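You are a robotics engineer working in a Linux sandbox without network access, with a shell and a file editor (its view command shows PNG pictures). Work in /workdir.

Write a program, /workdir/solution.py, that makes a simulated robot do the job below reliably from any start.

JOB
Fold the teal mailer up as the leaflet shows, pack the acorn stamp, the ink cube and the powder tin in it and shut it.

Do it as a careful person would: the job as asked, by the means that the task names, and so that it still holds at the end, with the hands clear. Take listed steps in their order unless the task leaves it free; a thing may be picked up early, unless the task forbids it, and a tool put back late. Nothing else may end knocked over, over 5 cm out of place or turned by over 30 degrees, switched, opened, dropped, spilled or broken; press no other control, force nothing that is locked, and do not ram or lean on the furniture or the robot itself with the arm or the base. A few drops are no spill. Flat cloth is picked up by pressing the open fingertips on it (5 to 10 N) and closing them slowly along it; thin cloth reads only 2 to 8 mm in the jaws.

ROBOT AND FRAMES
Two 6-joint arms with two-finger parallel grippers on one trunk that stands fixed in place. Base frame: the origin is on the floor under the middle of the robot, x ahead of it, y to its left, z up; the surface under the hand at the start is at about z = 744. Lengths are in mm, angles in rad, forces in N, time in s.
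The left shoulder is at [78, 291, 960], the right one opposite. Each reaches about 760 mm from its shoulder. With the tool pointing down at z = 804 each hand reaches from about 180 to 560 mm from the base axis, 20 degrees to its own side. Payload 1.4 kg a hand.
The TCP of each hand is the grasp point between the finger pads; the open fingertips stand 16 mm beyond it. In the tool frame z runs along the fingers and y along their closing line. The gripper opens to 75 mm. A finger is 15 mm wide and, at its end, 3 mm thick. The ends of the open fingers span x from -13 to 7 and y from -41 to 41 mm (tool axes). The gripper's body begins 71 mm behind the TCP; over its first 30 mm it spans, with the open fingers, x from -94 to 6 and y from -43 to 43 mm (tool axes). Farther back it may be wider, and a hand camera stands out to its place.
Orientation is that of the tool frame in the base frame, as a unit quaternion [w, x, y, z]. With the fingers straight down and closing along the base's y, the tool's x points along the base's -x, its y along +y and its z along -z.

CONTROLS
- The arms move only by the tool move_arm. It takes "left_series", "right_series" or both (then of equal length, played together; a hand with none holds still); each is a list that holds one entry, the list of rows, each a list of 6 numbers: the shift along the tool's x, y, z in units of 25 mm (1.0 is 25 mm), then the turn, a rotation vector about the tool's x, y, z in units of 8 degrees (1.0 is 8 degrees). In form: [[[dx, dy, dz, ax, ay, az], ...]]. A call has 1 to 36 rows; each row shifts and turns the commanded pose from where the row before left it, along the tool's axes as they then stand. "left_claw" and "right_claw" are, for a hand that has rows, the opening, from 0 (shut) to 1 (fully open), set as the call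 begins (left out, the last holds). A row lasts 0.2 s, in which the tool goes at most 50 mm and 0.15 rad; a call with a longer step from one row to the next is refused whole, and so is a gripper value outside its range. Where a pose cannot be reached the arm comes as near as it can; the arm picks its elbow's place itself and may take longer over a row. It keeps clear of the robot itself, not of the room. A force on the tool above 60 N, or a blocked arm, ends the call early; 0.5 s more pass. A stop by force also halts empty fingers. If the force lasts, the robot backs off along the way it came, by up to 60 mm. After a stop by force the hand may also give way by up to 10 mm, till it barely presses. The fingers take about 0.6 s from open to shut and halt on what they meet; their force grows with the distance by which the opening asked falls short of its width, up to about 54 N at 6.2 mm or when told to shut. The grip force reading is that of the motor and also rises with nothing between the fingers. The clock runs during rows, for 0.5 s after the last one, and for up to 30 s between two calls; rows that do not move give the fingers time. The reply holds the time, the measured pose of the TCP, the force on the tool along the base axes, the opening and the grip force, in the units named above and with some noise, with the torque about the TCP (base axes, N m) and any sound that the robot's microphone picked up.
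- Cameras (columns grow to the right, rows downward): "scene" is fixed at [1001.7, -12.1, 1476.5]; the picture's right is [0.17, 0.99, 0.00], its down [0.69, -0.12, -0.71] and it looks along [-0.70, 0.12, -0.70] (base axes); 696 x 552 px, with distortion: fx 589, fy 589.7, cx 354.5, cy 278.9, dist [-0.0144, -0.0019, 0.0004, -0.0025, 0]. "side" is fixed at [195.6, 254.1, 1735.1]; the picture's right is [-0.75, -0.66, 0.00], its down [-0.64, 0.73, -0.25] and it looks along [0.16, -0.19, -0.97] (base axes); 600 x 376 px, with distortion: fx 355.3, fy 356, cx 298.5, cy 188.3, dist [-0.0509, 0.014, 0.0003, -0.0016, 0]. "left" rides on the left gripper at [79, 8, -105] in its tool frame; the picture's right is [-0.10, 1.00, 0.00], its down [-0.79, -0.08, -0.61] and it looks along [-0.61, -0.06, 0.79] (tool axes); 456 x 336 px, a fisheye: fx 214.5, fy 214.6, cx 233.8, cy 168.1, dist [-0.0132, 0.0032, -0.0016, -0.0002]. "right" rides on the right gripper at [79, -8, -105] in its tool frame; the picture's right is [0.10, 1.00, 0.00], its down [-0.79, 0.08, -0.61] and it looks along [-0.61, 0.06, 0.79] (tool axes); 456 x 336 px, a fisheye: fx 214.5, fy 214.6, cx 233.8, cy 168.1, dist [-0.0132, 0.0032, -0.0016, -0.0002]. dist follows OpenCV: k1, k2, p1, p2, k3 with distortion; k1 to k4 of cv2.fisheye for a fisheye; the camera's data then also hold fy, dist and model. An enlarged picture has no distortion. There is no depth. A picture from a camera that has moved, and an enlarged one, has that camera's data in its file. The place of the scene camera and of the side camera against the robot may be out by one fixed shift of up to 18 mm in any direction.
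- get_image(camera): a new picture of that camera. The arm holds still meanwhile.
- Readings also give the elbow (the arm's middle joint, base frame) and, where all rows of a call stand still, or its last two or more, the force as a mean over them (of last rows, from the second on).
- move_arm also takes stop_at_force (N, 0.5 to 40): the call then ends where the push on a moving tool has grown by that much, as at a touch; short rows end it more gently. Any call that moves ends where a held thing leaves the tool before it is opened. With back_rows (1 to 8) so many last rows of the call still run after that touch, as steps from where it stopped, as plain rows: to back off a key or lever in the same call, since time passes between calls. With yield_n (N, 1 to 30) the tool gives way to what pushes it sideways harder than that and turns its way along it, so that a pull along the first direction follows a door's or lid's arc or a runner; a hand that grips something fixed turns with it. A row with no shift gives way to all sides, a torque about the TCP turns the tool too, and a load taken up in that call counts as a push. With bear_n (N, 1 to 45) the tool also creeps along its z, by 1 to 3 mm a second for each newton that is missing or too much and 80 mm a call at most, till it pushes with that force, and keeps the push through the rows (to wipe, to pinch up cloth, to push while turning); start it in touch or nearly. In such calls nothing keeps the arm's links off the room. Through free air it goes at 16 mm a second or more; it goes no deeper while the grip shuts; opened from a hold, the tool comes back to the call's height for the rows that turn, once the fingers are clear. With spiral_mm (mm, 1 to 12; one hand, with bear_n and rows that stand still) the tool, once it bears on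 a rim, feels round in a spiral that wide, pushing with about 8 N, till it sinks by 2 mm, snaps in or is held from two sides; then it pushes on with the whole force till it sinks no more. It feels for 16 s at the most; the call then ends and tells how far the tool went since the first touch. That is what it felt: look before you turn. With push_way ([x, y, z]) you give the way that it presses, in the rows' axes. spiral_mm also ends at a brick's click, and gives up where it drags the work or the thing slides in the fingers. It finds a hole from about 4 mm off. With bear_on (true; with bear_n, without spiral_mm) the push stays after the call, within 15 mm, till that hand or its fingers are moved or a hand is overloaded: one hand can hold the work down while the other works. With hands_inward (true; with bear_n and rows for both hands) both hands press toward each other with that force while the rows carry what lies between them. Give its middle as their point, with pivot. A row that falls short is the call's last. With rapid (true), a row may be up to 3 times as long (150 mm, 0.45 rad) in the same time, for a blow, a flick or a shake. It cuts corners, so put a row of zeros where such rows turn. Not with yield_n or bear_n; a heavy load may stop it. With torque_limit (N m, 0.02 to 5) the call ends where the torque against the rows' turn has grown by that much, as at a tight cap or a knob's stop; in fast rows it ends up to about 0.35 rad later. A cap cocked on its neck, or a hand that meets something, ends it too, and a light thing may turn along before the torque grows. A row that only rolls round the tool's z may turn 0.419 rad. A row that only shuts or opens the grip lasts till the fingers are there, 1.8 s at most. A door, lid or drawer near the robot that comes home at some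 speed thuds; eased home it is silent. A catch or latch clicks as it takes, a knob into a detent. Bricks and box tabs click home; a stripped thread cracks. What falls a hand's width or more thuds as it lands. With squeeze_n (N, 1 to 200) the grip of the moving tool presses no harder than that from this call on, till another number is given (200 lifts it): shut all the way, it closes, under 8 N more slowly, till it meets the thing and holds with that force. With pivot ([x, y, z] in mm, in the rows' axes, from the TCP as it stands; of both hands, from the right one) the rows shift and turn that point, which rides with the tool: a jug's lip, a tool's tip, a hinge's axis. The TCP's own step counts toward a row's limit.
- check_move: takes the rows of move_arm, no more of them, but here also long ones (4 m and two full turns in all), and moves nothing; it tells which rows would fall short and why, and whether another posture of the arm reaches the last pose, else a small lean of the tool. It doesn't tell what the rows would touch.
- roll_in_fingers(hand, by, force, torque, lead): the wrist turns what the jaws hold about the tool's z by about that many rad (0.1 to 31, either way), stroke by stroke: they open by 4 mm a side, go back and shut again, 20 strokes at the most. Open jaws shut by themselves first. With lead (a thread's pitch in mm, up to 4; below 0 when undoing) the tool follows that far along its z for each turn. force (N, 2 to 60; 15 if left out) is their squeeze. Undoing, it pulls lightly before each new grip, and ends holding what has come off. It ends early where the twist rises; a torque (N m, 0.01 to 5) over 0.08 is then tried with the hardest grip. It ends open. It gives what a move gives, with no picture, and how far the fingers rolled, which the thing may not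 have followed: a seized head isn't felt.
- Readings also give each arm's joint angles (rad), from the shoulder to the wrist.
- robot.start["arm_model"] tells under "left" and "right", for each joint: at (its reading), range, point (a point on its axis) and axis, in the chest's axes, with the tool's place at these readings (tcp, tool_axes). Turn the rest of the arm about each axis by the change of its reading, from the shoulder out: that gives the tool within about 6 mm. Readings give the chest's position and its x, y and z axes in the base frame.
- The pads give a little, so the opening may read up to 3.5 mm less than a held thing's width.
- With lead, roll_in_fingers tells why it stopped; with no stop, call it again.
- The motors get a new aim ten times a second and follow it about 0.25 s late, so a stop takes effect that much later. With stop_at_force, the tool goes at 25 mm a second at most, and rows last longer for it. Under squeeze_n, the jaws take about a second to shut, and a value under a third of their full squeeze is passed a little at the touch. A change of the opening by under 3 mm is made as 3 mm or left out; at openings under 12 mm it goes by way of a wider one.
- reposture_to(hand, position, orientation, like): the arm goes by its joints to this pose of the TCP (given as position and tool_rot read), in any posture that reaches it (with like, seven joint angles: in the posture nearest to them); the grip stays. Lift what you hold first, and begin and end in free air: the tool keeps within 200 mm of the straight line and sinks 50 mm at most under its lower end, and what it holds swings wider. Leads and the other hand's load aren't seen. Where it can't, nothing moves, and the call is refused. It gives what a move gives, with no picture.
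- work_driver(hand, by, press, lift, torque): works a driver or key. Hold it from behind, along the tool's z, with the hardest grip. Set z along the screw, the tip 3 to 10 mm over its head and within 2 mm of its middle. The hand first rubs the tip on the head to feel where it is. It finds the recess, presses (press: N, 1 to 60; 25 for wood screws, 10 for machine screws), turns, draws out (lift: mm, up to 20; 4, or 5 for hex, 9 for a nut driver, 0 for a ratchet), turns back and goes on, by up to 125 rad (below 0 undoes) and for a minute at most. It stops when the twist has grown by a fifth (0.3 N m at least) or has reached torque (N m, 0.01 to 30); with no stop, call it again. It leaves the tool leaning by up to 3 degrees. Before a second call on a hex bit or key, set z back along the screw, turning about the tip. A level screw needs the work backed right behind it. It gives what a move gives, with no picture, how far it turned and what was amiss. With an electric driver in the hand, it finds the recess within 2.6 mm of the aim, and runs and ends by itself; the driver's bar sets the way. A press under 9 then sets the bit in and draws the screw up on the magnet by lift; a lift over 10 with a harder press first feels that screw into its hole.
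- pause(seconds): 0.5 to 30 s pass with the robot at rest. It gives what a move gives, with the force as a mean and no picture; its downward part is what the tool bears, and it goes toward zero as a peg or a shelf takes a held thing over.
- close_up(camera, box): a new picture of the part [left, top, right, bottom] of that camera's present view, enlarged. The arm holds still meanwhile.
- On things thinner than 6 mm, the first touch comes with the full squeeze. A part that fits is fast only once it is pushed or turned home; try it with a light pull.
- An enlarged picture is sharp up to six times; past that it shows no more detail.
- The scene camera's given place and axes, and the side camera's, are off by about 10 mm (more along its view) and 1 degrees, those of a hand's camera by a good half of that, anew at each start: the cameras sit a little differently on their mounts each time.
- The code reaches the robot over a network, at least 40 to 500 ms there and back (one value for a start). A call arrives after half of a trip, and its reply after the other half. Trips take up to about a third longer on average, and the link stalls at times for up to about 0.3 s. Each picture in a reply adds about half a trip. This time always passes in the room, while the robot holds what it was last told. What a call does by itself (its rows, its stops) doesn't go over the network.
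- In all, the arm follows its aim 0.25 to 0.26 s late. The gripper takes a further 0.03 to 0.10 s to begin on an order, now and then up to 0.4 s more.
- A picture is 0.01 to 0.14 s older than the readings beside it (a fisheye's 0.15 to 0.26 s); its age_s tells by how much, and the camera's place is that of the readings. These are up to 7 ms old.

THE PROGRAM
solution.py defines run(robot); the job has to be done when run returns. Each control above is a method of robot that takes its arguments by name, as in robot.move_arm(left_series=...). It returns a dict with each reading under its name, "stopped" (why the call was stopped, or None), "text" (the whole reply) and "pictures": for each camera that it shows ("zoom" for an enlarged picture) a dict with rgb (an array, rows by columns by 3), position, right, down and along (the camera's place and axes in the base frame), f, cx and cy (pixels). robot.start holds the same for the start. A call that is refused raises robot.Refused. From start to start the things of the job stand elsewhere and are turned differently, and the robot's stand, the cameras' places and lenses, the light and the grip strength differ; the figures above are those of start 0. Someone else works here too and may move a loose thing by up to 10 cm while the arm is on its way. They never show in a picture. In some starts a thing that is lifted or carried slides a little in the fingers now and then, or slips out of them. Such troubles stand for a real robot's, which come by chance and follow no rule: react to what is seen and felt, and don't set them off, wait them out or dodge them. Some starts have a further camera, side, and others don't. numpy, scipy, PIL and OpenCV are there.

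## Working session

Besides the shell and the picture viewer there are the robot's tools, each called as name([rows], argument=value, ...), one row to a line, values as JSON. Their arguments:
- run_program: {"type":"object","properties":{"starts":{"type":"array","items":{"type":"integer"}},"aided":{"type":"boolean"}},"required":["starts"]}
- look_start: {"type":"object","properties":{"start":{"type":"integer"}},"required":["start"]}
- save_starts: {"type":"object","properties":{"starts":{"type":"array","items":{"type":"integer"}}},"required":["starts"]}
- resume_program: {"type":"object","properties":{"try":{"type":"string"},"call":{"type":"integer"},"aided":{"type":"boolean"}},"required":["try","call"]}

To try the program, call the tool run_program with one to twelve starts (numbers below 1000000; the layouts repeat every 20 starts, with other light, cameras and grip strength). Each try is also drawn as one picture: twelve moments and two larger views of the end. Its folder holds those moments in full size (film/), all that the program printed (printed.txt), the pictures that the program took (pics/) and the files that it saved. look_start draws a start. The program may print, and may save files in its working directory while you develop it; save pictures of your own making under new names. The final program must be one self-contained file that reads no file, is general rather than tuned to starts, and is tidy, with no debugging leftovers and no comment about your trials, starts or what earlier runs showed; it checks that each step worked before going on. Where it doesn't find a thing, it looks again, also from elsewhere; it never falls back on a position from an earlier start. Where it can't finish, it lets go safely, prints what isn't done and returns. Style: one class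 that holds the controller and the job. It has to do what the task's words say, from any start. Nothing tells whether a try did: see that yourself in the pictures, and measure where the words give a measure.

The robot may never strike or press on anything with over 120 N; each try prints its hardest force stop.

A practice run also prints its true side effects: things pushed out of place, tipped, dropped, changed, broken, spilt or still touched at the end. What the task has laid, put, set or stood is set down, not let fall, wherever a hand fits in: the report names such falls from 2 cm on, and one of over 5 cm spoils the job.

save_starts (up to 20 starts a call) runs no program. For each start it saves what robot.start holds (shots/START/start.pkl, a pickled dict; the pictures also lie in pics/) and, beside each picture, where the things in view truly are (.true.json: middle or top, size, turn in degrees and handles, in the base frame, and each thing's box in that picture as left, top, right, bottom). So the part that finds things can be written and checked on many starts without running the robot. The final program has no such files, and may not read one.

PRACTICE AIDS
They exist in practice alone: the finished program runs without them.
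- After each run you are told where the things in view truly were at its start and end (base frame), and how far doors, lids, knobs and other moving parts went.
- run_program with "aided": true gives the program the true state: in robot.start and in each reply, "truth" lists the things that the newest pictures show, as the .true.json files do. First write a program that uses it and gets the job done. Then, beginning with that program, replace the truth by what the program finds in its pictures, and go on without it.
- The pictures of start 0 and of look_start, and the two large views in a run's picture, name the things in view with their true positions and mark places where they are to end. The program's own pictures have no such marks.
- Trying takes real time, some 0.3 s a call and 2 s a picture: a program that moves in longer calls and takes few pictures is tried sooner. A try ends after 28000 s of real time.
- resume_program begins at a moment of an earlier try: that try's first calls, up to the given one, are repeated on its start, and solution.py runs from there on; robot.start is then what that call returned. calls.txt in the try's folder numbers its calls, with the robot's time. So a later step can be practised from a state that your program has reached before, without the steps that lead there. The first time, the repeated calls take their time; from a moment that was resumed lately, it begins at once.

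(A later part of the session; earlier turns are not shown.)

```bash
cd /workdir && ls -la dev && wc -l dev/*.py
```

```text
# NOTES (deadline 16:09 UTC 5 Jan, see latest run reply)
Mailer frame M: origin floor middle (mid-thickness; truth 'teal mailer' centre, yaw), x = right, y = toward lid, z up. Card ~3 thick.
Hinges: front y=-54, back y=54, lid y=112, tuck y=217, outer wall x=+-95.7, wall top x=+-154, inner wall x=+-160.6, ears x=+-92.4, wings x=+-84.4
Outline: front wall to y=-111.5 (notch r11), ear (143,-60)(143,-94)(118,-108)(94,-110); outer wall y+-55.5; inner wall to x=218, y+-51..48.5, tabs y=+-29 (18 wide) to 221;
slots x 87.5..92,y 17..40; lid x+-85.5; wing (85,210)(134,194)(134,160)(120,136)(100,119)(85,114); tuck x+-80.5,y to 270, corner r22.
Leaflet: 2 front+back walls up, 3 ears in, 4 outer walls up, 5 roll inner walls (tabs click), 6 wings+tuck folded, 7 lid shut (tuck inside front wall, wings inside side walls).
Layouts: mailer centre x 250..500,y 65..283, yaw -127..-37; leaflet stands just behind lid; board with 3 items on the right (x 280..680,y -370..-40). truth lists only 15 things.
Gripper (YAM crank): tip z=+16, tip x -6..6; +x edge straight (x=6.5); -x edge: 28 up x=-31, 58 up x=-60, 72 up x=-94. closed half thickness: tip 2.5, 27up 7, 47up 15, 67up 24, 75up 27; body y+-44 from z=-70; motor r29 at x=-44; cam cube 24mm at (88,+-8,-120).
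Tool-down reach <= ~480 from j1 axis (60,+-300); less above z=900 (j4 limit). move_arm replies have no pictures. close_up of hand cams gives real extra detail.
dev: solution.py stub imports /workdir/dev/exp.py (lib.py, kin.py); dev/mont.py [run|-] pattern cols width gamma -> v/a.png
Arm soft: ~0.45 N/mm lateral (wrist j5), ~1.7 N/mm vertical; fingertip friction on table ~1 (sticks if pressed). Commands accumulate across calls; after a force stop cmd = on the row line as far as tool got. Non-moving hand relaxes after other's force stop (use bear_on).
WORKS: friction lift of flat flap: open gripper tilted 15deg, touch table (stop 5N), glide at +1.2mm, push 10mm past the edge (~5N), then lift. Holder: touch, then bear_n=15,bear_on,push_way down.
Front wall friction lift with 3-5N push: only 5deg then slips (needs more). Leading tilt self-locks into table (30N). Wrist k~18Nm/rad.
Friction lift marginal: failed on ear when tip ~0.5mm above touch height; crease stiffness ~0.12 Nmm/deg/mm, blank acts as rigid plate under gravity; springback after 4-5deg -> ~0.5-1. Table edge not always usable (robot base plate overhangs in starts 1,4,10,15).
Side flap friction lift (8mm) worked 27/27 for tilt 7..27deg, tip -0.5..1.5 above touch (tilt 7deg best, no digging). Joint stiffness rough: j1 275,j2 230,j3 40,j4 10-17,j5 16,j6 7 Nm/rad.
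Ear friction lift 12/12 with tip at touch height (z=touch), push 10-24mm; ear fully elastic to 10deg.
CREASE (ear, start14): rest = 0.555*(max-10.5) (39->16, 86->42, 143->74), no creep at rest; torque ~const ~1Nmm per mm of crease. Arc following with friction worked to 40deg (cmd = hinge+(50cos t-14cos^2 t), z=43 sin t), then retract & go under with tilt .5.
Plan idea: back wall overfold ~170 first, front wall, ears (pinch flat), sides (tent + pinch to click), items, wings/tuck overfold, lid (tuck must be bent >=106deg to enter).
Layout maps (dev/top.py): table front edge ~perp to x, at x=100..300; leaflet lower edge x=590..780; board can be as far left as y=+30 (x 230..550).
Front wall friction lift WORKS with 11-15N push in line with holder (40N), using compliance feed-forward c.loaded(); 7N fails. Self-collision check acts on COMMANDED pose (~10-15mm margin), reported only in text ("out of reach ... would meet the other arm"), 'stopped' stays None.
total 220
drwxr-xr-x 3 agent agent  4096 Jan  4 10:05 .
drwxr-xr-x 8 agent agent  4096 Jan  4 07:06 ..
drwxr-xr-x 2 agent agent  4096 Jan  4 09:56 __pycache__
-rw-r--r-- 1 agent agent  3397 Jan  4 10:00 a_cal.py
-rw-r--r-- 1 agent agent  1610 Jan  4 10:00 a_cal2.py
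-rw-r--r-- 1 agent agent  1748 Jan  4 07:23 col.py
-rw-r--r-- 1 agent agent  3570 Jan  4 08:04 dry.py
-rw-r--r-- 1 agent agent  1416 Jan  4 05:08 e1.py
-rw-r--r-- 1 agent agent    22 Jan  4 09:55 exp.py
-rw-r--r-- 1 agent agent  2922 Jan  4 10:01 feas.py
-rw-r--r-- 1 agent agent  1297 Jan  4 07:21 fit2.py
-rw-r--r-- 1 agent agent  1401 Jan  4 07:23 fitcol.py
-rw-r--r-- 1 agent agent 13485 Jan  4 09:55 job.py
-rw-r--r-- 1 agent agent 13485 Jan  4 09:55 job_E.py
-rw-r--r-- 1 agent agent  4463 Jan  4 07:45 job_old1.py
-rw-r--r-- 1 agent agent  8868 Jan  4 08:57 job_old2.py
-rw-r--r-- 1 agent agent 11229 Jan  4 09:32 job_old3.py
-rw-r--r-- 1 agent agent  1602 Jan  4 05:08 kin.py
-rwxr-xr-x 1 agent agent   176 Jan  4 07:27 l
-rw-r--r-- 1 agent agent  7689 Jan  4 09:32 lib.py
-rw-r--r-- 1 agent agent   972 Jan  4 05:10 mont.py
-rw-r--r-- 1 agent agent   883 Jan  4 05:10 reach.py
-rw-r--r-- 1 agent agent   961 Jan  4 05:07 rect.py
-rw-r--r-- 1 agent agent   916 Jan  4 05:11 rg.py
-rwxr-xr-x 1 agent agent   143 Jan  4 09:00 s
-rw-r--r-- 1 agent agent   387 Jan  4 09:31 showlog.py
-rw-r--r-- 1 agent agent 14311 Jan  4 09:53 sim.py
-rw-r--r-- 1 agent agent 26834 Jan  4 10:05 sol.py
-rw-r--r-- 1 agent agent   758 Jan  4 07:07 stiff.py
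-rw-r--r-- 1 agent agent  1030 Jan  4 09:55 t_cal.py
-rw-r--r-- 1 agent agent  1219 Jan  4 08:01 t_needle.py
-rw-r--r-- 1 agent agent  1232 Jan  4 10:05 t_off.py
-rw-r--r-- 1 agent agent   972 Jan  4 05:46 top.py
-rw-r--r-- 1 agent agent  2236 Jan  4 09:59 vis.py
    46 dev/a_cal.py
    20 dev/a_cal2.py
    26 dev/col.py
    51 dev/dry.py
    26 dev/e1.py
     1 dev/exp.py
    44 dev/feas.py
    19 dev/fit2.py
    25 dev/fitcol.py
   188 dev/job.py
   188 dev/job_E.py
    78 dev/job_old1.py
   135 dev/job_old2.py
   160 dev/job_old3.py
    39 dev/kin.py
   149 dev/lib.py
    13 dev/mont.py
    15 dev/reach.py
    20 dev/rect.py
    16 dev/rg.py
     5 dev/showlog.py
   155 dev/sim.py
   535 dev/sol.py
    17 dev/stiff.py
    13 dev/t_cal.py
    17 dev/t_needle.py
    21 dev/t_off.py
    20 dev/top.py
    37 dev/vis.py
  2079 total
```

```bash
cd /workdir && cat dev/sol.py
```

```text
"""Folds the teal mailer, packs the three things in it and shuts it.

Places on the mailer are given in its own frame: origin in the middle of the floor, x to the right,
y toward the lid, z up. Lengths are in mm, forces in N and fold angles in degrees.
"""
from collections import namedtuple

import cv2
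import numpy as np
from scipy.optimize import least_squares
from scipy.spatial.transform import Rotation

LEFT, RIGHT = HANDS = ('left', 'right')
SIDE = {LEFT: -1, RIGHT: 1}
OTHER = {LEFT: RIGHT, RIGHT: LEFT}
X, Y, Z = np.eye(3)
ZERO = np.zeros(3)
JOINTS = [0, 1, 3, 4, 5, 6]
STIFFNESS = np.array([280, 280, 280, 14.5, 12, 8]) * 1e3    # of the joints, N mm per rad
TIP = 16 * Z
# Sections through a finger in the tool frame: z, least x, inner y, outer y.
FINGER = [(16, -7, 0, 2.5), (-11, -30, 0, 7), (-42, -60, 1, 20), (-70, -94, 1, 27)]
# Balls (middle in the tool frame, radius) that have to stay off the robot's base plate.
BULK = [((88, 0, -120), 18), ((-44, 0, -95), 32), ((-44, 0, -165), 32)] + [
    ((x, y, -72), 15) for x in (-8, -80) for y in (-30, 30)]
# The estimate holds 18 errors for each arm (joints, tool, base), then the mailer's x, y, z and yaw.
ERRORS = {LEFT: slice(0, 18), RIGHT: slice(18, 36)}
PLACE = slice(36, 40)

Panel = namedtuple('Panel', 'parent hinge axis outline')
Aim = namedtuple('Aim', 'point axes tip force')


def vec(*values):
    return np.array(values, float)


def unit(v):
    return v / (np.linalg.norm(v, axis=-1, keepdims=True) + 1e-12)


def sin(degrees):
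    return np.sin(np.radians(degrees))


def cos(degrees):
    return np.cos(np.radians(degrees))


def rot(vector):
    return cv2.Rodrigues(np.asarray(vector, float))[0]


def rotvec(matrix):
    return Rotation.from_matrix(matrix).as_rotvec()


def cross(v):
    return np.array([[0, -v[2], v[1]], [v[2], 0, -v[0]], [-v[1], v[0], 0]])


def carry(offset):
    """Matrix that carries a small shift and turn over to a point at this offset."""
    matrix = np.eye(6)
    matrix[:3, 3:] = -cross(offset)
    return matrix


def facing(along, camera):
    """Tool axes with the fingers along one direction and the camera on the side of another."""
    z = unit(along)
    y = unit(cross(z) @ camera)
    return np.column_stack([cross(y) @ z, y, z])


def leaning(to_x, to_y, camera):
    """Tool axes with the fingers pointing down and by so many degrees toward x and y."""
    return facing(vec(sin(to_x) / cos(to_x), sin(to_y) / cos(to_y), -1), camera)


def blank():
    """The mailer's panels as they lie flat, parents first, outlines anticlockwise."""
    def whole(half):
        return half + [(-x, y) for x, y in half[::-1]]

    panels = {
        'floor': Panel(None, ZERO, X, whole([(95.7, -54), (95.7, 54)])),
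        'front': Panel('floor', -54 * Y, -X,
                       whole([(4, -101), (9, -105), (11, -111.5), (92.4, -111.5), (92.4, -54)])),
        'back': Panel('floor', 54 * Y, X, whole([(92.4, 54), (92.4, 112)])),
        'lid': Panel('back', 112 * Y, X, whole([(84.4, 112), (84.4, 217)])),
        'tuck': Panel('lid', 217 * Y, X, whole([(80.5, 217), (80.5, 248), (77.6, 259), (69.5, 267), (58.5, 270)])),
    }
    ear = [(92.4, 57.7), (143, 60), (143, 94), (118, 108), (92.4, 110)]
    for hand, k in SIDE.items():
        for name, parent, outline in (
                ('wing', 'lid', [(84.4, 114), (100, 119), (120, 136), (134, 160), (134, 194), (84.4, 210)]),
                ('front ear', 'front', [(x, -y) for x, y in ear[::-1]]),
                ('back ear', 'back', ear),
                ('outer', 'floor', [(95.7, -55.5), (154, -55.5), (154, 55.5), (95.7, 55.5)]),
                ('top', hand + ' outer', [(154, -51), (160.6, -51), (160.6, 51), (154, 51)]),
                ('inner', hand + ' top', [(160.6, -51), (218, -48.5), (218, 48.5), (160.6, 51)])):
            panels[f'{hand} {name}'] = Panel(parent, k * outline[0][0] * X, -k * Y,
                                             [(k * x, y) for x, y in outline][::k])
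    return panels


def rims():
    """Points along all panel edges: their panel's number, their place and the way out."""
    rows = []
    for number, panel in enumerate(PANELS.values()):
        corners = np.array(panel.outline, float)
        for start, edge in zip(corners, np.roll(corners, -1, 0) - corners):
            count, along = max(1, round(np.linalg.norm(edge) / 5)), unit(edge)
            rows += [(number, *(start + edge * (i + .5) / count), 0, along[1], -along[0], 0) for i in range(count)]
    rows = np.array(rows)
    return rows[:, 0].astype(int), rows[:, 1:4], rows[:, 4:]


PANELS = blank()
NUMBER = {name: i for i, name in enumerate(PANELS)}
RIM_PANEL, RIM, RIM_OUT = rims()


def project(camera, points):
    """Pixels at which a camera sees points of the base frame."""
    points = points - camera['position']
    x, y, z = (points @ camera[axis] for axis in ('right', 'down', 'along'))
    d = camera.get('dist', np.zeros(5))
    if camera.get('model') == 'fisheye':
        r = np.hypot(x, y) + 1e-9
        t = np.minimum(np.arctan2(r, z), 1.7)
        scale = t * np.polyval([d[3], d[2], d[1], d[0], 1], t * t) / r
    else:
        z = np.maximum(z, 1)
        scale = np.polyval([d[1], d[0], 1], np.minimum((x * x + y * y) / (z * z), 1.5)) / z
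    return np.stack([camera['f'] * x * scale + camera['cx'],
                     camera.get('fy', camera['f']) * y * scale + camera['cy']], -1)


def shifted(camera, motion):
    """The camera after a shift and a turn about its own place."""
    turn = rot(motion[3:6])
    return dict(camera, position=camera['position'] + motion[:3],
                **{axis: turn @ camera[axis] for axis in ('right', 'down', 'along')})


def sample(image, pixels):
    """Values of an image at a table of pixels; NaN outside it."""
    return cv2.remap(image, pixels.astype('f4'), None, cv2.INTER_LINEAR, borderValue=(np.nan,) * 3)


def grid(xs, ys, z):
    return np.stack(np.broadcast_arrays(xs[:, None], ys[None], float(z)), -1)


class Trouble(Exception):
    """A step didn't work."""


class Job:
    def __init__(self, robot):
        self.robot = robot
        self.readings = robot.start
        self.arms = {}
        for hand in HANDS:
            model, chest = robot.start['arm_model'][hand], robot.start['chest position']
            arm = {key: np.array(model[key], float)[JOINTS] for key in ('at', 'range', 'point', 'axis')}
            arm.update(point=arm['point'] + chest, axis=unit(arm['axis']), tcp=np.add(model['tcp'], chest),
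                       axes=rot(rotvec(np.transpose(model['tool_axes']))))
            arm['range'] += [.03, -.03]
            arm['range'][2, 0] = .3
            self.arms[hand] = arm
        self.estimate = np.r_[np.zeros(36), 380, 170, 742, -np.pi / 2]
        spread = np.r_[np.radians([1, 1, 2, 3, 3, 3]), [3] * 3, [.015] * 3, [6] * 3, [.015] * 3]
        self.doubt = np.diag(np.r_[spread, spread, 30, 30, 12, .1] ** 2)
        self.folds = np.zeros(len(PANELS))
        self.mount = {hand: np.zeros(6) for hand in HANDS}
        self.table_hue = {}
        self.labels = np.full((1200, 1200), 255, 'u1')
        for number, panel in enumerate(PANELS.values()):
            cv2.fillPoly(self.labels, [np.round(np.array(panel.outline) * 2 + 600).astype('i4')], number)
        self.command = {hand: self.read_pose(hand) for hand in HANDS}
        self.posture = {hand: self.joints(hand) for hand in HANDS}
        self.aims = {hand: Aim(*self.read_pose(hand), ZERO, ZERO) for hand in HANDS}
        self.claw = {hand: 1. for hand in HANDS}
        self.holding = {}
        self.clicks = 0

    # ---- Where the arms are

    def joints(self, hand):
        return np.array(self.readings[hand + '_joint angles'])[JOINTS]

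    def gap(self, hand):
        return self.readings[hand + '_finger_gap']

    def read_pose(self, hand):
        return (np.array(self.readings[hand + '_position'], float),
                Rotation.from_quat(np.roll(self.readings[hand + '_tool_rot'], -1)).as_matrix())

    def chain(self, hand, q):
        """TCP, tool axes and Jacobian at these joint angles, as the motors would read them."""
        arm = self.arms[hand]
        turn, shift, points, axes = np.eye(3), ZERO, [], []
        for point, axis, angle in zip(arm['point'], arm['axis'], q - arm['at']):
            points.append(turn @ point + shift)
            axes.append(turn @ axis)
            turn = turn @ rot(axis * angle)
            shift = points[-1] - turn @ point
        tcp = turn @ arm['tcp'] + shift
        return tcp, turn @ arm['axes'], np.hstack([np.cross(axes, tcp - points), axes]).T

    def error_basis(self, hand, tcp, axes, jacobian):
        """How each of an arm's errors shifts and turns its tool."""
        return np.hstack([jacobian, np.kron(np.eye(2), axes), carry(tcp - self.arms[hand]['point'][0])])

    def corrected(self, hand, tcp, axes, jacobian):
        error = self.error_basis(hand, tcp, axes, jacobian) @ self.estimate[ERRORS[hand]]
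        return tcp + error[:3], rot(error[3:]) @ axes

    def pose(self, hand):
        """Where the tool truly is."""
        return self.corrected(hand, *self.read_pose(hand), self.chain(hand, self.joints(hand))[2])

    def frame(self):
        place = self.estimate[PLACE]
        return place[:3].copy(), rot(place[3] * Z)

    def tip(self, hand):
        """Where the point of the tool that was last aimed has got to, in the mailer's frame."""
        (tcp, axes), (origin, turn) = self.pose(hand), self.frame()
        return (tcp + axes @ self.aims[hand].tip - origin) @ turn

    # ---- Moving

    def aim(self, point, axes, force=ZERO, tip=TIP):
        """An aim in the mailer's frame: the tool's point `tip` is at `point` and pushes with `force`."""
        origin, turn = self.frame()
        return Aim(origin + turn @ point, turn @ axes, tip, turn @ force)

    def solve(self, hand, aim, q):
        """Joint angles for an aim, and the pose to command so that the soft joints give its force.

        The point is met; the tool's lean gives way where a joint's end or the base plate demands it.
        """
        low, high = self.arms[hand]['range'].T
        for _ in range(25):
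            read = self.chain(hand, q)
            tcp, axes = self.corrected(hand, *read)
            jacobian = carry(axes @ aim.tip) @ read[2]
            wound = q + aim.force @ jacobian[:3] / STIFFNESS
            over = wound - np.clip(wound, low + .02, high - .02)
            rows = [jacobian[:3], 20 * jacobian[3:], 300 * np.diag(over != 0), 3 * np.eye(6)]
            misses = [aim.point - tcp - axes @ aim.tip, 20 * rotvec(aim.axes @ axes.T), -300 * over, np.zeros(6)]
            for middle, radius in BULK:
                offset = read[1] @ middle
                if read[0][0] + offset[0] < 260:
                    lever = (carry(offset) @ read[2])[:3]
                    ball = read[0] + offset + lever @ (wound - q)
                    away = vec(max(ball[0] - 130, 1), 0, max(ball[2] - 840, 0))
                    short = radius + 42 - np.linalg.norm(away)
                    if short > 0:
                        rows.append([unit(away) @ lever])
                        misses.append([short])
            step = np.linalg.lstsq(np.vstack(rows), np.concatenate(misses), rcond=None)[0]
            q = q + step * min(1, .3 / (abs(step).max() + 1e-9))
            if abs(step).max() < 1e-3:
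                break
        return q, self.chain(hand, np.clip(wound, low, high))[:2]

    def route(self, hand, aims, step):
        """Poses to command on the way through these aims; the roll takes the way that the wrist allows."""
        def tilt_and_roll(aim):
            tilt = cross(-Z) @ aim.axes[:, 2]
            tilt = unit(tilt) * np.arctan2(np.linalg.norm(tilt), -aim.axes[2, 2])
            camera, home = rot(-tilt) @ aim.axes[:, 0], self.arms[hand]['point'][0] - aim.point
            easy = np.arctan2(-home[1], -home[0]) + np.pi
            return np.r_[tilt[:2], easy + (np.arctan2(camera[1], camera[0]) - easy + np.pi) % (2 * np.pi) - np.pi]

        poses = []
        for goal in aims:
            start = self.aims[hand]
            a, b = tilt_and_roll(start), tilt_and_roll(goal)
            length = np.linalg.norm(goal.point - start.point)
            count = 1 + int(max(length / step, np.linalg.norm(b - a) / .115))
            for t in np.arange(1, count + 1) / count:
                turn = a + (b - a) * t
                between = Aim(*(u + (v - u) * t for u, v in zip(start, goal)))
                between = between._replace(axes=rot([*turn[:2], 0]) @ rot(turn[2] * Z) @ np.diag([1., -1, -1]))
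                self.posture[hand], pose = self.solve(hand, between, self.posture[hand])
                poses.append(pose)
            self.aims[hand] = goal
        return poses

    def move(self, aims, step=30, claws=None, **options):
        """Takes each hand of `aims` through its list, at about `step` mm a row."""
        self.claw.update(claws or {})
        routes = {hand: self.route(hand, aims[hand], step) for hand in aims}
        todo, last = [], dict(self.command)
        for i in range(max(map(len, routes.values()))):
            goals = {hand: route[min(i, len(route) - 1)] for hand, route in routes.items()}
            ways = {hand: (p - last[hand][0], rotvec(r @ last[hand][1].T)) for hand, (p, r) in goals.items()}
            count = 1 + int(max(max(np.linalg.norm(shift) / (1.4 * step), np.linalg.norm(turn) / .14)
                                for shift, turn in ways.values()))
            for t in np.arange(1, count + 1) / count:
                todo.append({hand: (last[hand][0] + shift * t, rot(turn * t) @ last[hand][1])
                             for hand, (shift, turn) in ways.items()})
            last = goals
        for first in range(0, len(todo), 36):
            self.send(todo[first:first + 36], options)

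    def send(self, poses, options):
        arguments = dict(options)
        for hand in poses[0]:
            rows = []
            for pose in poses:
                (p, r), (p1, r1) = self.command[hand], pose[hand]
                rows.append(np.r_[(p1 - p) @ r / 25, np.degrees(rotvec(r.T @ r1)) / 8].tolist())
                self.command[hand] = pose[hand]
            arguments.update({hand + '_series': [rows], hand + '_claw': float(self.claw[hand])})
        self.readings = reply = self.robot.move_arm(**arguments)
        self.clicks += sum(line.count('click') for line in reply['text'].split('\n') if line.startswith('heard'))
        if reply['stopped'] or 'out of reach' in reply['text']:
            self.command = {hand: self.read_pose(hand) for hand in HANDS}
            raise Trouble(reply['stopped'] or 'an arm fell short')

    def go(self, hand, *aims, step=30, claw=None, **options):
        self.move({hand: aims}, step, None if claw is None else {hand: claw}, **options)

    def grip(self, hand, claw, **options):
        self.go(hand, *[self.aims[hand]] * 3, claw=claw, **options)

    # ---- Seeing the mailer

    def picture(self, name, box=None):
        """A new picture; a hand camera's place is corrected for its mount and for the arm's errors."""
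        if box is None:
            camera = self.robot.get_image(camera=name)['pictures'][name]
        else:
            camera = self.robot.close_up(camera=name, box=box)['pictures']['zoom']
        camera = dict(camera, name=name)
        if name in HANDS:
            (read, read_axes), (tcp, axes) = self.read_pose(name), self.pose(name)
            camera = shifted(camera, np.kron(np.eye(2), read_axes) @ self.mount[name])
            place = tcp + axes @ read_axes.T @ (camera['position'] - read)
            camera = shifted(camera, np.r_[place - camera['position'], rotvec(axes @ read_axes.T)])
        return camera

    def finger_hull(self, camera, hand, side, sections):
        tcp, axes = self.pose(hand)
        corners = [(x, side * (y + self.gap(hand) / 2), z) for z, least, *ys in sections for x in (least, 6.7) for y in ys]
        return cv2.convexHull(np.round(16 * project(camera, tcp + corners @ axes.T)).astype('i4'))

    def find_mount(self, hand):
        """Finds how the hand's camera sits on its mount from where it sees the open fingertips."""
        camera = self.picture(hand, [140, 95, 325, 235])
        tcp, axes = self.pose(hand)
        light = np.log(camera['rgb'][..., 1:].astype('f4').sum(2) + 20)
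        tips = tcp + [(6.7, side * (self.gap(hand) / 2 + 1), 16) for side in (-1, 1)] @ axes.T
        seen = project(camera, tips)
        for side, pixel in zip((-1, 1), seen):
            shape = np.zeros(light.shape, 'u1')
            cv2.fillConvexPoly(shape, self.finger_hull(camera, hand, side, FINGER[:2]), 255, cv2.LINE_AA, 4)
            shape = shape.astype('f4')
            u, v = np.round(pixel).astype(int)
            pattern = cv2.getRectSubPix(cv2.GaussianBlur(shape, (0, 0), 2.5) - shape, (61, 61), (int(u), int(v)))
            match = cv2.getRectSubPix(cv2.filter2D(light, -1, pattern - pattern.mean()), (151, 151), (int(u), int(v)))
            match = cv2.resize(match, None, fx=4, fy=4, interpolation=cv2.INTER_CUBIC)
            pixel += (np.array(cv2.minMaxLoc(match)[3]) + .5) / 4 - 75.5
        to_base = np.kron(np.eye(2), axes)
        spread = vec(8, 8, 8, .01, .01, .01)
        self.mount[hand] += spread * least_squares(
            lambda e: np.r_[2 * (project(shifted(camera, to_base @ (e * spread)), tips) - seen).ravel(), e],
            np.zeros(6)).x

    def develop(self, camera):
        """Adds how teal each pixel is, in all (`teal`) and for its brightness (`share`); NaN on the hands."""
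        rgb = cv2.GaussianBlur(camera['rgb'].astype('f4'), (0, 0), .8)
        hidden = np.zeros(rgb.shape[:2], 'u1')
        for hand in HANDS:
            for side in (-1, 1):
                body = [(z, -94, -self.gap(hand) / 2, 44 - self.gap(hand) / 2) for z in (-70, -200)]
                for sections in (FINGER[:2], FINGER[1:3], FINGER[2:], body):
                    cv2.fillConvexPoly(hidden, self.finger_hull(camera, hand, side, sections), 1, shift=4)
        if camera.get('model') == 'fisheye':
            rows, columns = np.indices(hidden.shape)
            hidden[np.hypot(columns - camera['cx'], rows - camera['cy']) > 1.04 * camera['f']] = 1
        rgb[cv2.dilate(hidden, np.ones((5, 5), 'u1')) > 0] = np.nan
        red, rest = rgb[..., 0] + 1, rgb[..., 1:].mean(2) + 1
        if camera['name'] not in self.table_hue:
            origin = self.frame()[0]
            span = np.arange(-200, 201, 8)
            hues = sample(red / rest, project(camera, grid(origin[0] + 50 + .7 * span, origin[1] + 1.4 * span, origin[2])))
            self.table_hue[camera['name']] = np.median(hues[hues > np.nanpercentile(hues, 8) + .25])
        teal = rest - red / self.table_hue[camera['name']]
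        return dict(camera, smooth=rgb, teal=teal, share=np.clip(teal / (rest + 4) / .22 - 1, -1, 1))

    def panel_frames(self, folds):
        """Turn and shift that take each flat panel to its place in the base frame."""
        origin, turn = self.frame()
        turns, shifts = [turn], [origin]
        for panel, angle in list(zip(PANELS.values(), np.radians(folds)))[1:]:
            parent = NUMBER[panel.parent]
            turns.append(turns[parent] @ rot(panel.axis * angle))
            shifts.append(shifts[parent] + (turns[parent] - turns[-1]) @ panel.hinge)
        return np.array(turns), np.array(shifts)

    def depth(self, frames, eye, points):
        """How far beyond each point the ray to it first meets the mailer."""
        reach = np.full(len(points), np.inf)
        for number, (turn, shift) in enumerate(zip(*frames)):
            start, rays = (eye - shift) @ turn, unit(points - eye) @ turn
            length = (np.copysign(1.5, start[2]) - start[2]) / (rays[:, 2] + 1e-9)
            u, v = np.clip(2 * (start[:2] + rays[:, :2] * length[:, None]) + 600.5, 0, 1199).astype(int).T
            reach = np.where((self.labels[v, u] == number) & (length > 0), np.minimum(reach, length), reach)
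        return reach - np.linalg.norm(points - eye, axis=1)

    def edges(self, camera, folds):
        """The rim points in view: numbers, flat and true places, ways out, and which border on the table."""
        frames, eye = self.panel_frames(folds), camera['position']
        turns, shifts = frames[0][RIM_PANEL], frames[1][RIM_PANEL]
        flat = RIM + 1.5 * Z * np.sign(((eye - shifts) * turns[..., 2]).sum(1))[:, None]
        points, out = np.einsum('nij,nj->ni', turns, flat) + shifts, np.einsum('nij,nj->ni', turns, RIM_OUT)
        slant = abs((unit(points - eye) * turns[..., 2]).sum(1))
        beyond = self.depth(frames, eye, points + 6 * out)
        keep = np.flatnonzero((self.depth(frames, eye, points - out) > -3) & (beyond > 5) & (slant > .17))
        return keep, flat[keep], points[keep], out[keep], np.isinf(beyond[keep])

    def seek(self, camera, reach, turn):
        """Moves the mailer's place to where its outline best matches the picture, within these bounds."""
        _, _, points, out, outer = self.edges(camera, self.folds)
        origin = self.frame()[0]
        points, out = points[outer][::3] - origin, out[outer][::3]
        steps = np.linspace(-reach, reach, 2 * int(reach // 14) + 5)
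        shifts = grid(steps, steps, 0).reshape(-1, 1, 3)
        best = (-np.inf, ZERO, 0)
        for yaw in np.radians(np.linspace(-turn, turn, 2 * int(turn // 5) + 3)):
            inside, outside = (sample(camera['share'], project(camera, origin + shifts + (points + d * out) @ rot(yaw * Z).T))
                               for d in (-10, 10))
            score = np.nansum(inside - outside, 1)
            best = max(best, (score.max(), shifts[score.argmax(), 0], yaw), key=lambda entry: entry[0])
        self.estimate[PLACE] += [*best[1], best[2]]

    def crossings(self, camera, points, out, outer, window):
        """Looks across each edge for a step in the picture: pixels, normals, offsets and strengths."""
        pixels = project(camera, points)
        normals = unit(project(camera, points + out) - pixels)
        return pixels, normals

    def fit(self, camera, doubt, spreads, windows):
        """Fits the camera's place and the folds named in `spreads` to the edges in the picture.

        Gives the camera's motion, its remaining doubt, the folds and the share of the outline that was found.
        """
        free = [NUMBER[name] for name in spreads]
        prior = np.diag(np.r_[np.zeros(6), 1 / np.square(vec(*spreads.values()))])
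        prior[:6, :6] = np.linalg.inv(doubt)
        change = np.zeros(len(prior))
        nudges = np.r_[[.1] * 3, [1e-3] * 3, [.1] * len(free)]

        def folds(values):
            angles = self.folds.copy()
            angles[free] += values[6:]
            return angles

        def pixels(values, flat):
            turns, shifts = (part[RIM_PANEL[keep]] for part in self.panel_frames(folds(values)))
            return project(shifted(camera, values), np.einsum('nij,nj->ni', turns, flat) + shifts)

        for window in windows:
            keep, flat, _, _, outer = self.edges(shifted(camera, change), folds(change))
            here = pixels(change, flat)
            normals = unit(pixels(change, flat + np.cross(Z, RIM_OUT[keep])) - here)[:, ::-1] * [1, -1]
            normals *= np.sign((normals * (pixels(change, flat + RIM_OUT[keep]) - here)).sum(1))[:, None]
            offsets = np.arange(-window - 1, window + 1.1, .25)
            line = here[:, None] + normals[:, None] * offsets[:, None]
            if window > 4:
                profile = 30 * sample(camera['share'], line)
            else:
                profile = sample(camera['teal'], line)
            drop = profile[:, :-8] - profile[:, 8:]
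            in_view = np.isfinite(drop[:, drop.shape[1] // 2])
            drop = np.nan_to_num(np.where(outer[:, None], drop, abs(drop) * (window <= 4)))
            index = (drop * (1 - .3 * (offsets[4:-4] / window) ** 2 * (window > 4))).argmax(1)
            miss = offsets[4:-4][index]
            found = in_view & (drop.max(1) > 7) & (abs(miss) < window)
            slope = np.column_stack([((pixels(change + n, flat) - here) * normals).sum(1) / n.sum()
                                     for n in np.diag(nudges)])
            noise, step = max(.5, window / 5), 0 * change
            for softness in (4, 2, 1, 1):
                weight = found * np.where(outer, .12, .04) / (noise ** 2 + ((miss - slope @ step) / softness) ** 2)
                sureness = prior + slope.T @ (weight[:, None] * slope)
                step = np.linalg.solve(sureness, slope.T @ (weight * miss) - prior @ change)
            change = change + step
        good = found & (abs(miss) < 1.6)
        self.debug = (here, in_view, outer, good)
        return change[:6], np.linalg.inv(sureness)[:6, :6], folds(change), good[outer].sum() / (in_view[outer].sum() + 5)

    def loosen(self, shift, turn):
        """Allows for the mailer having slid and turned by about so much."""
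        self.doubt[PLACE, PLACE] += np.diag([shift, shift, 0, np.radians(turn)]) ** 2

    def look(self, hand, spreads=None, slid=3):
        """Updates the mailer's place, the named folds and the arm's errors from the hand's camera."""
        camera = self.develop(self.picture(hand))
        read = self.chain(hand, self.joints(hand))
        before, results = self.estimate.copy(), []
        self.loosen(slid, slid / 2.5)
        for reach, windows in ((0, (12, 9, 6, 4, 3, 3)), (35, (24, 18, 13, 9, 6, 4, 3, 3)), (120, (24, 18, 13, 9, 6, 4, 3, 3))):
            self.estimate = before.copy()
            if reach:
                self.loosen(10, 4)
                self.seek(camera, reach, reach / 3)
            lever = np.zeros((6, len(before)))
            lever[:, ERRORS[hand]] = carry(camera['position'] - read[0]) @ self.error_basis(hand, *read)
            lever[:, PLACE] = -carry(camera['position'] - self.frame()[0])[:, [0, 1, 2, 5]]
            doubt = lever @ self.doubt @ lever.T + np.diag([.7] * 3 + [.004] * 3) ** 2
            motion, left_over, folds, share = self.fit(camera, doubt, spreads or {}, windows)
            gain = self.doubt @ lever.T @ np.linalg.inv(doubt)
            results.append((share, self.estimate + gain @ motion,
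                            self.doubt - gain @ (doubt - left_over) @ gain.T, folds, self.debug))
            if share > .75:
                break
        best = max(results, key=lambda result: result[0])
        self.debug = best[4]
        self.seen(camera, best[0], len(results))
        if best[0] < .45:
            self.estimate = before
            raise Trouble("the mailer doesn't look as it should")
        self.estimate, self.doubt, self.folds = best[1:4]
        return camera

    def seen(self, *a):
        pass
```

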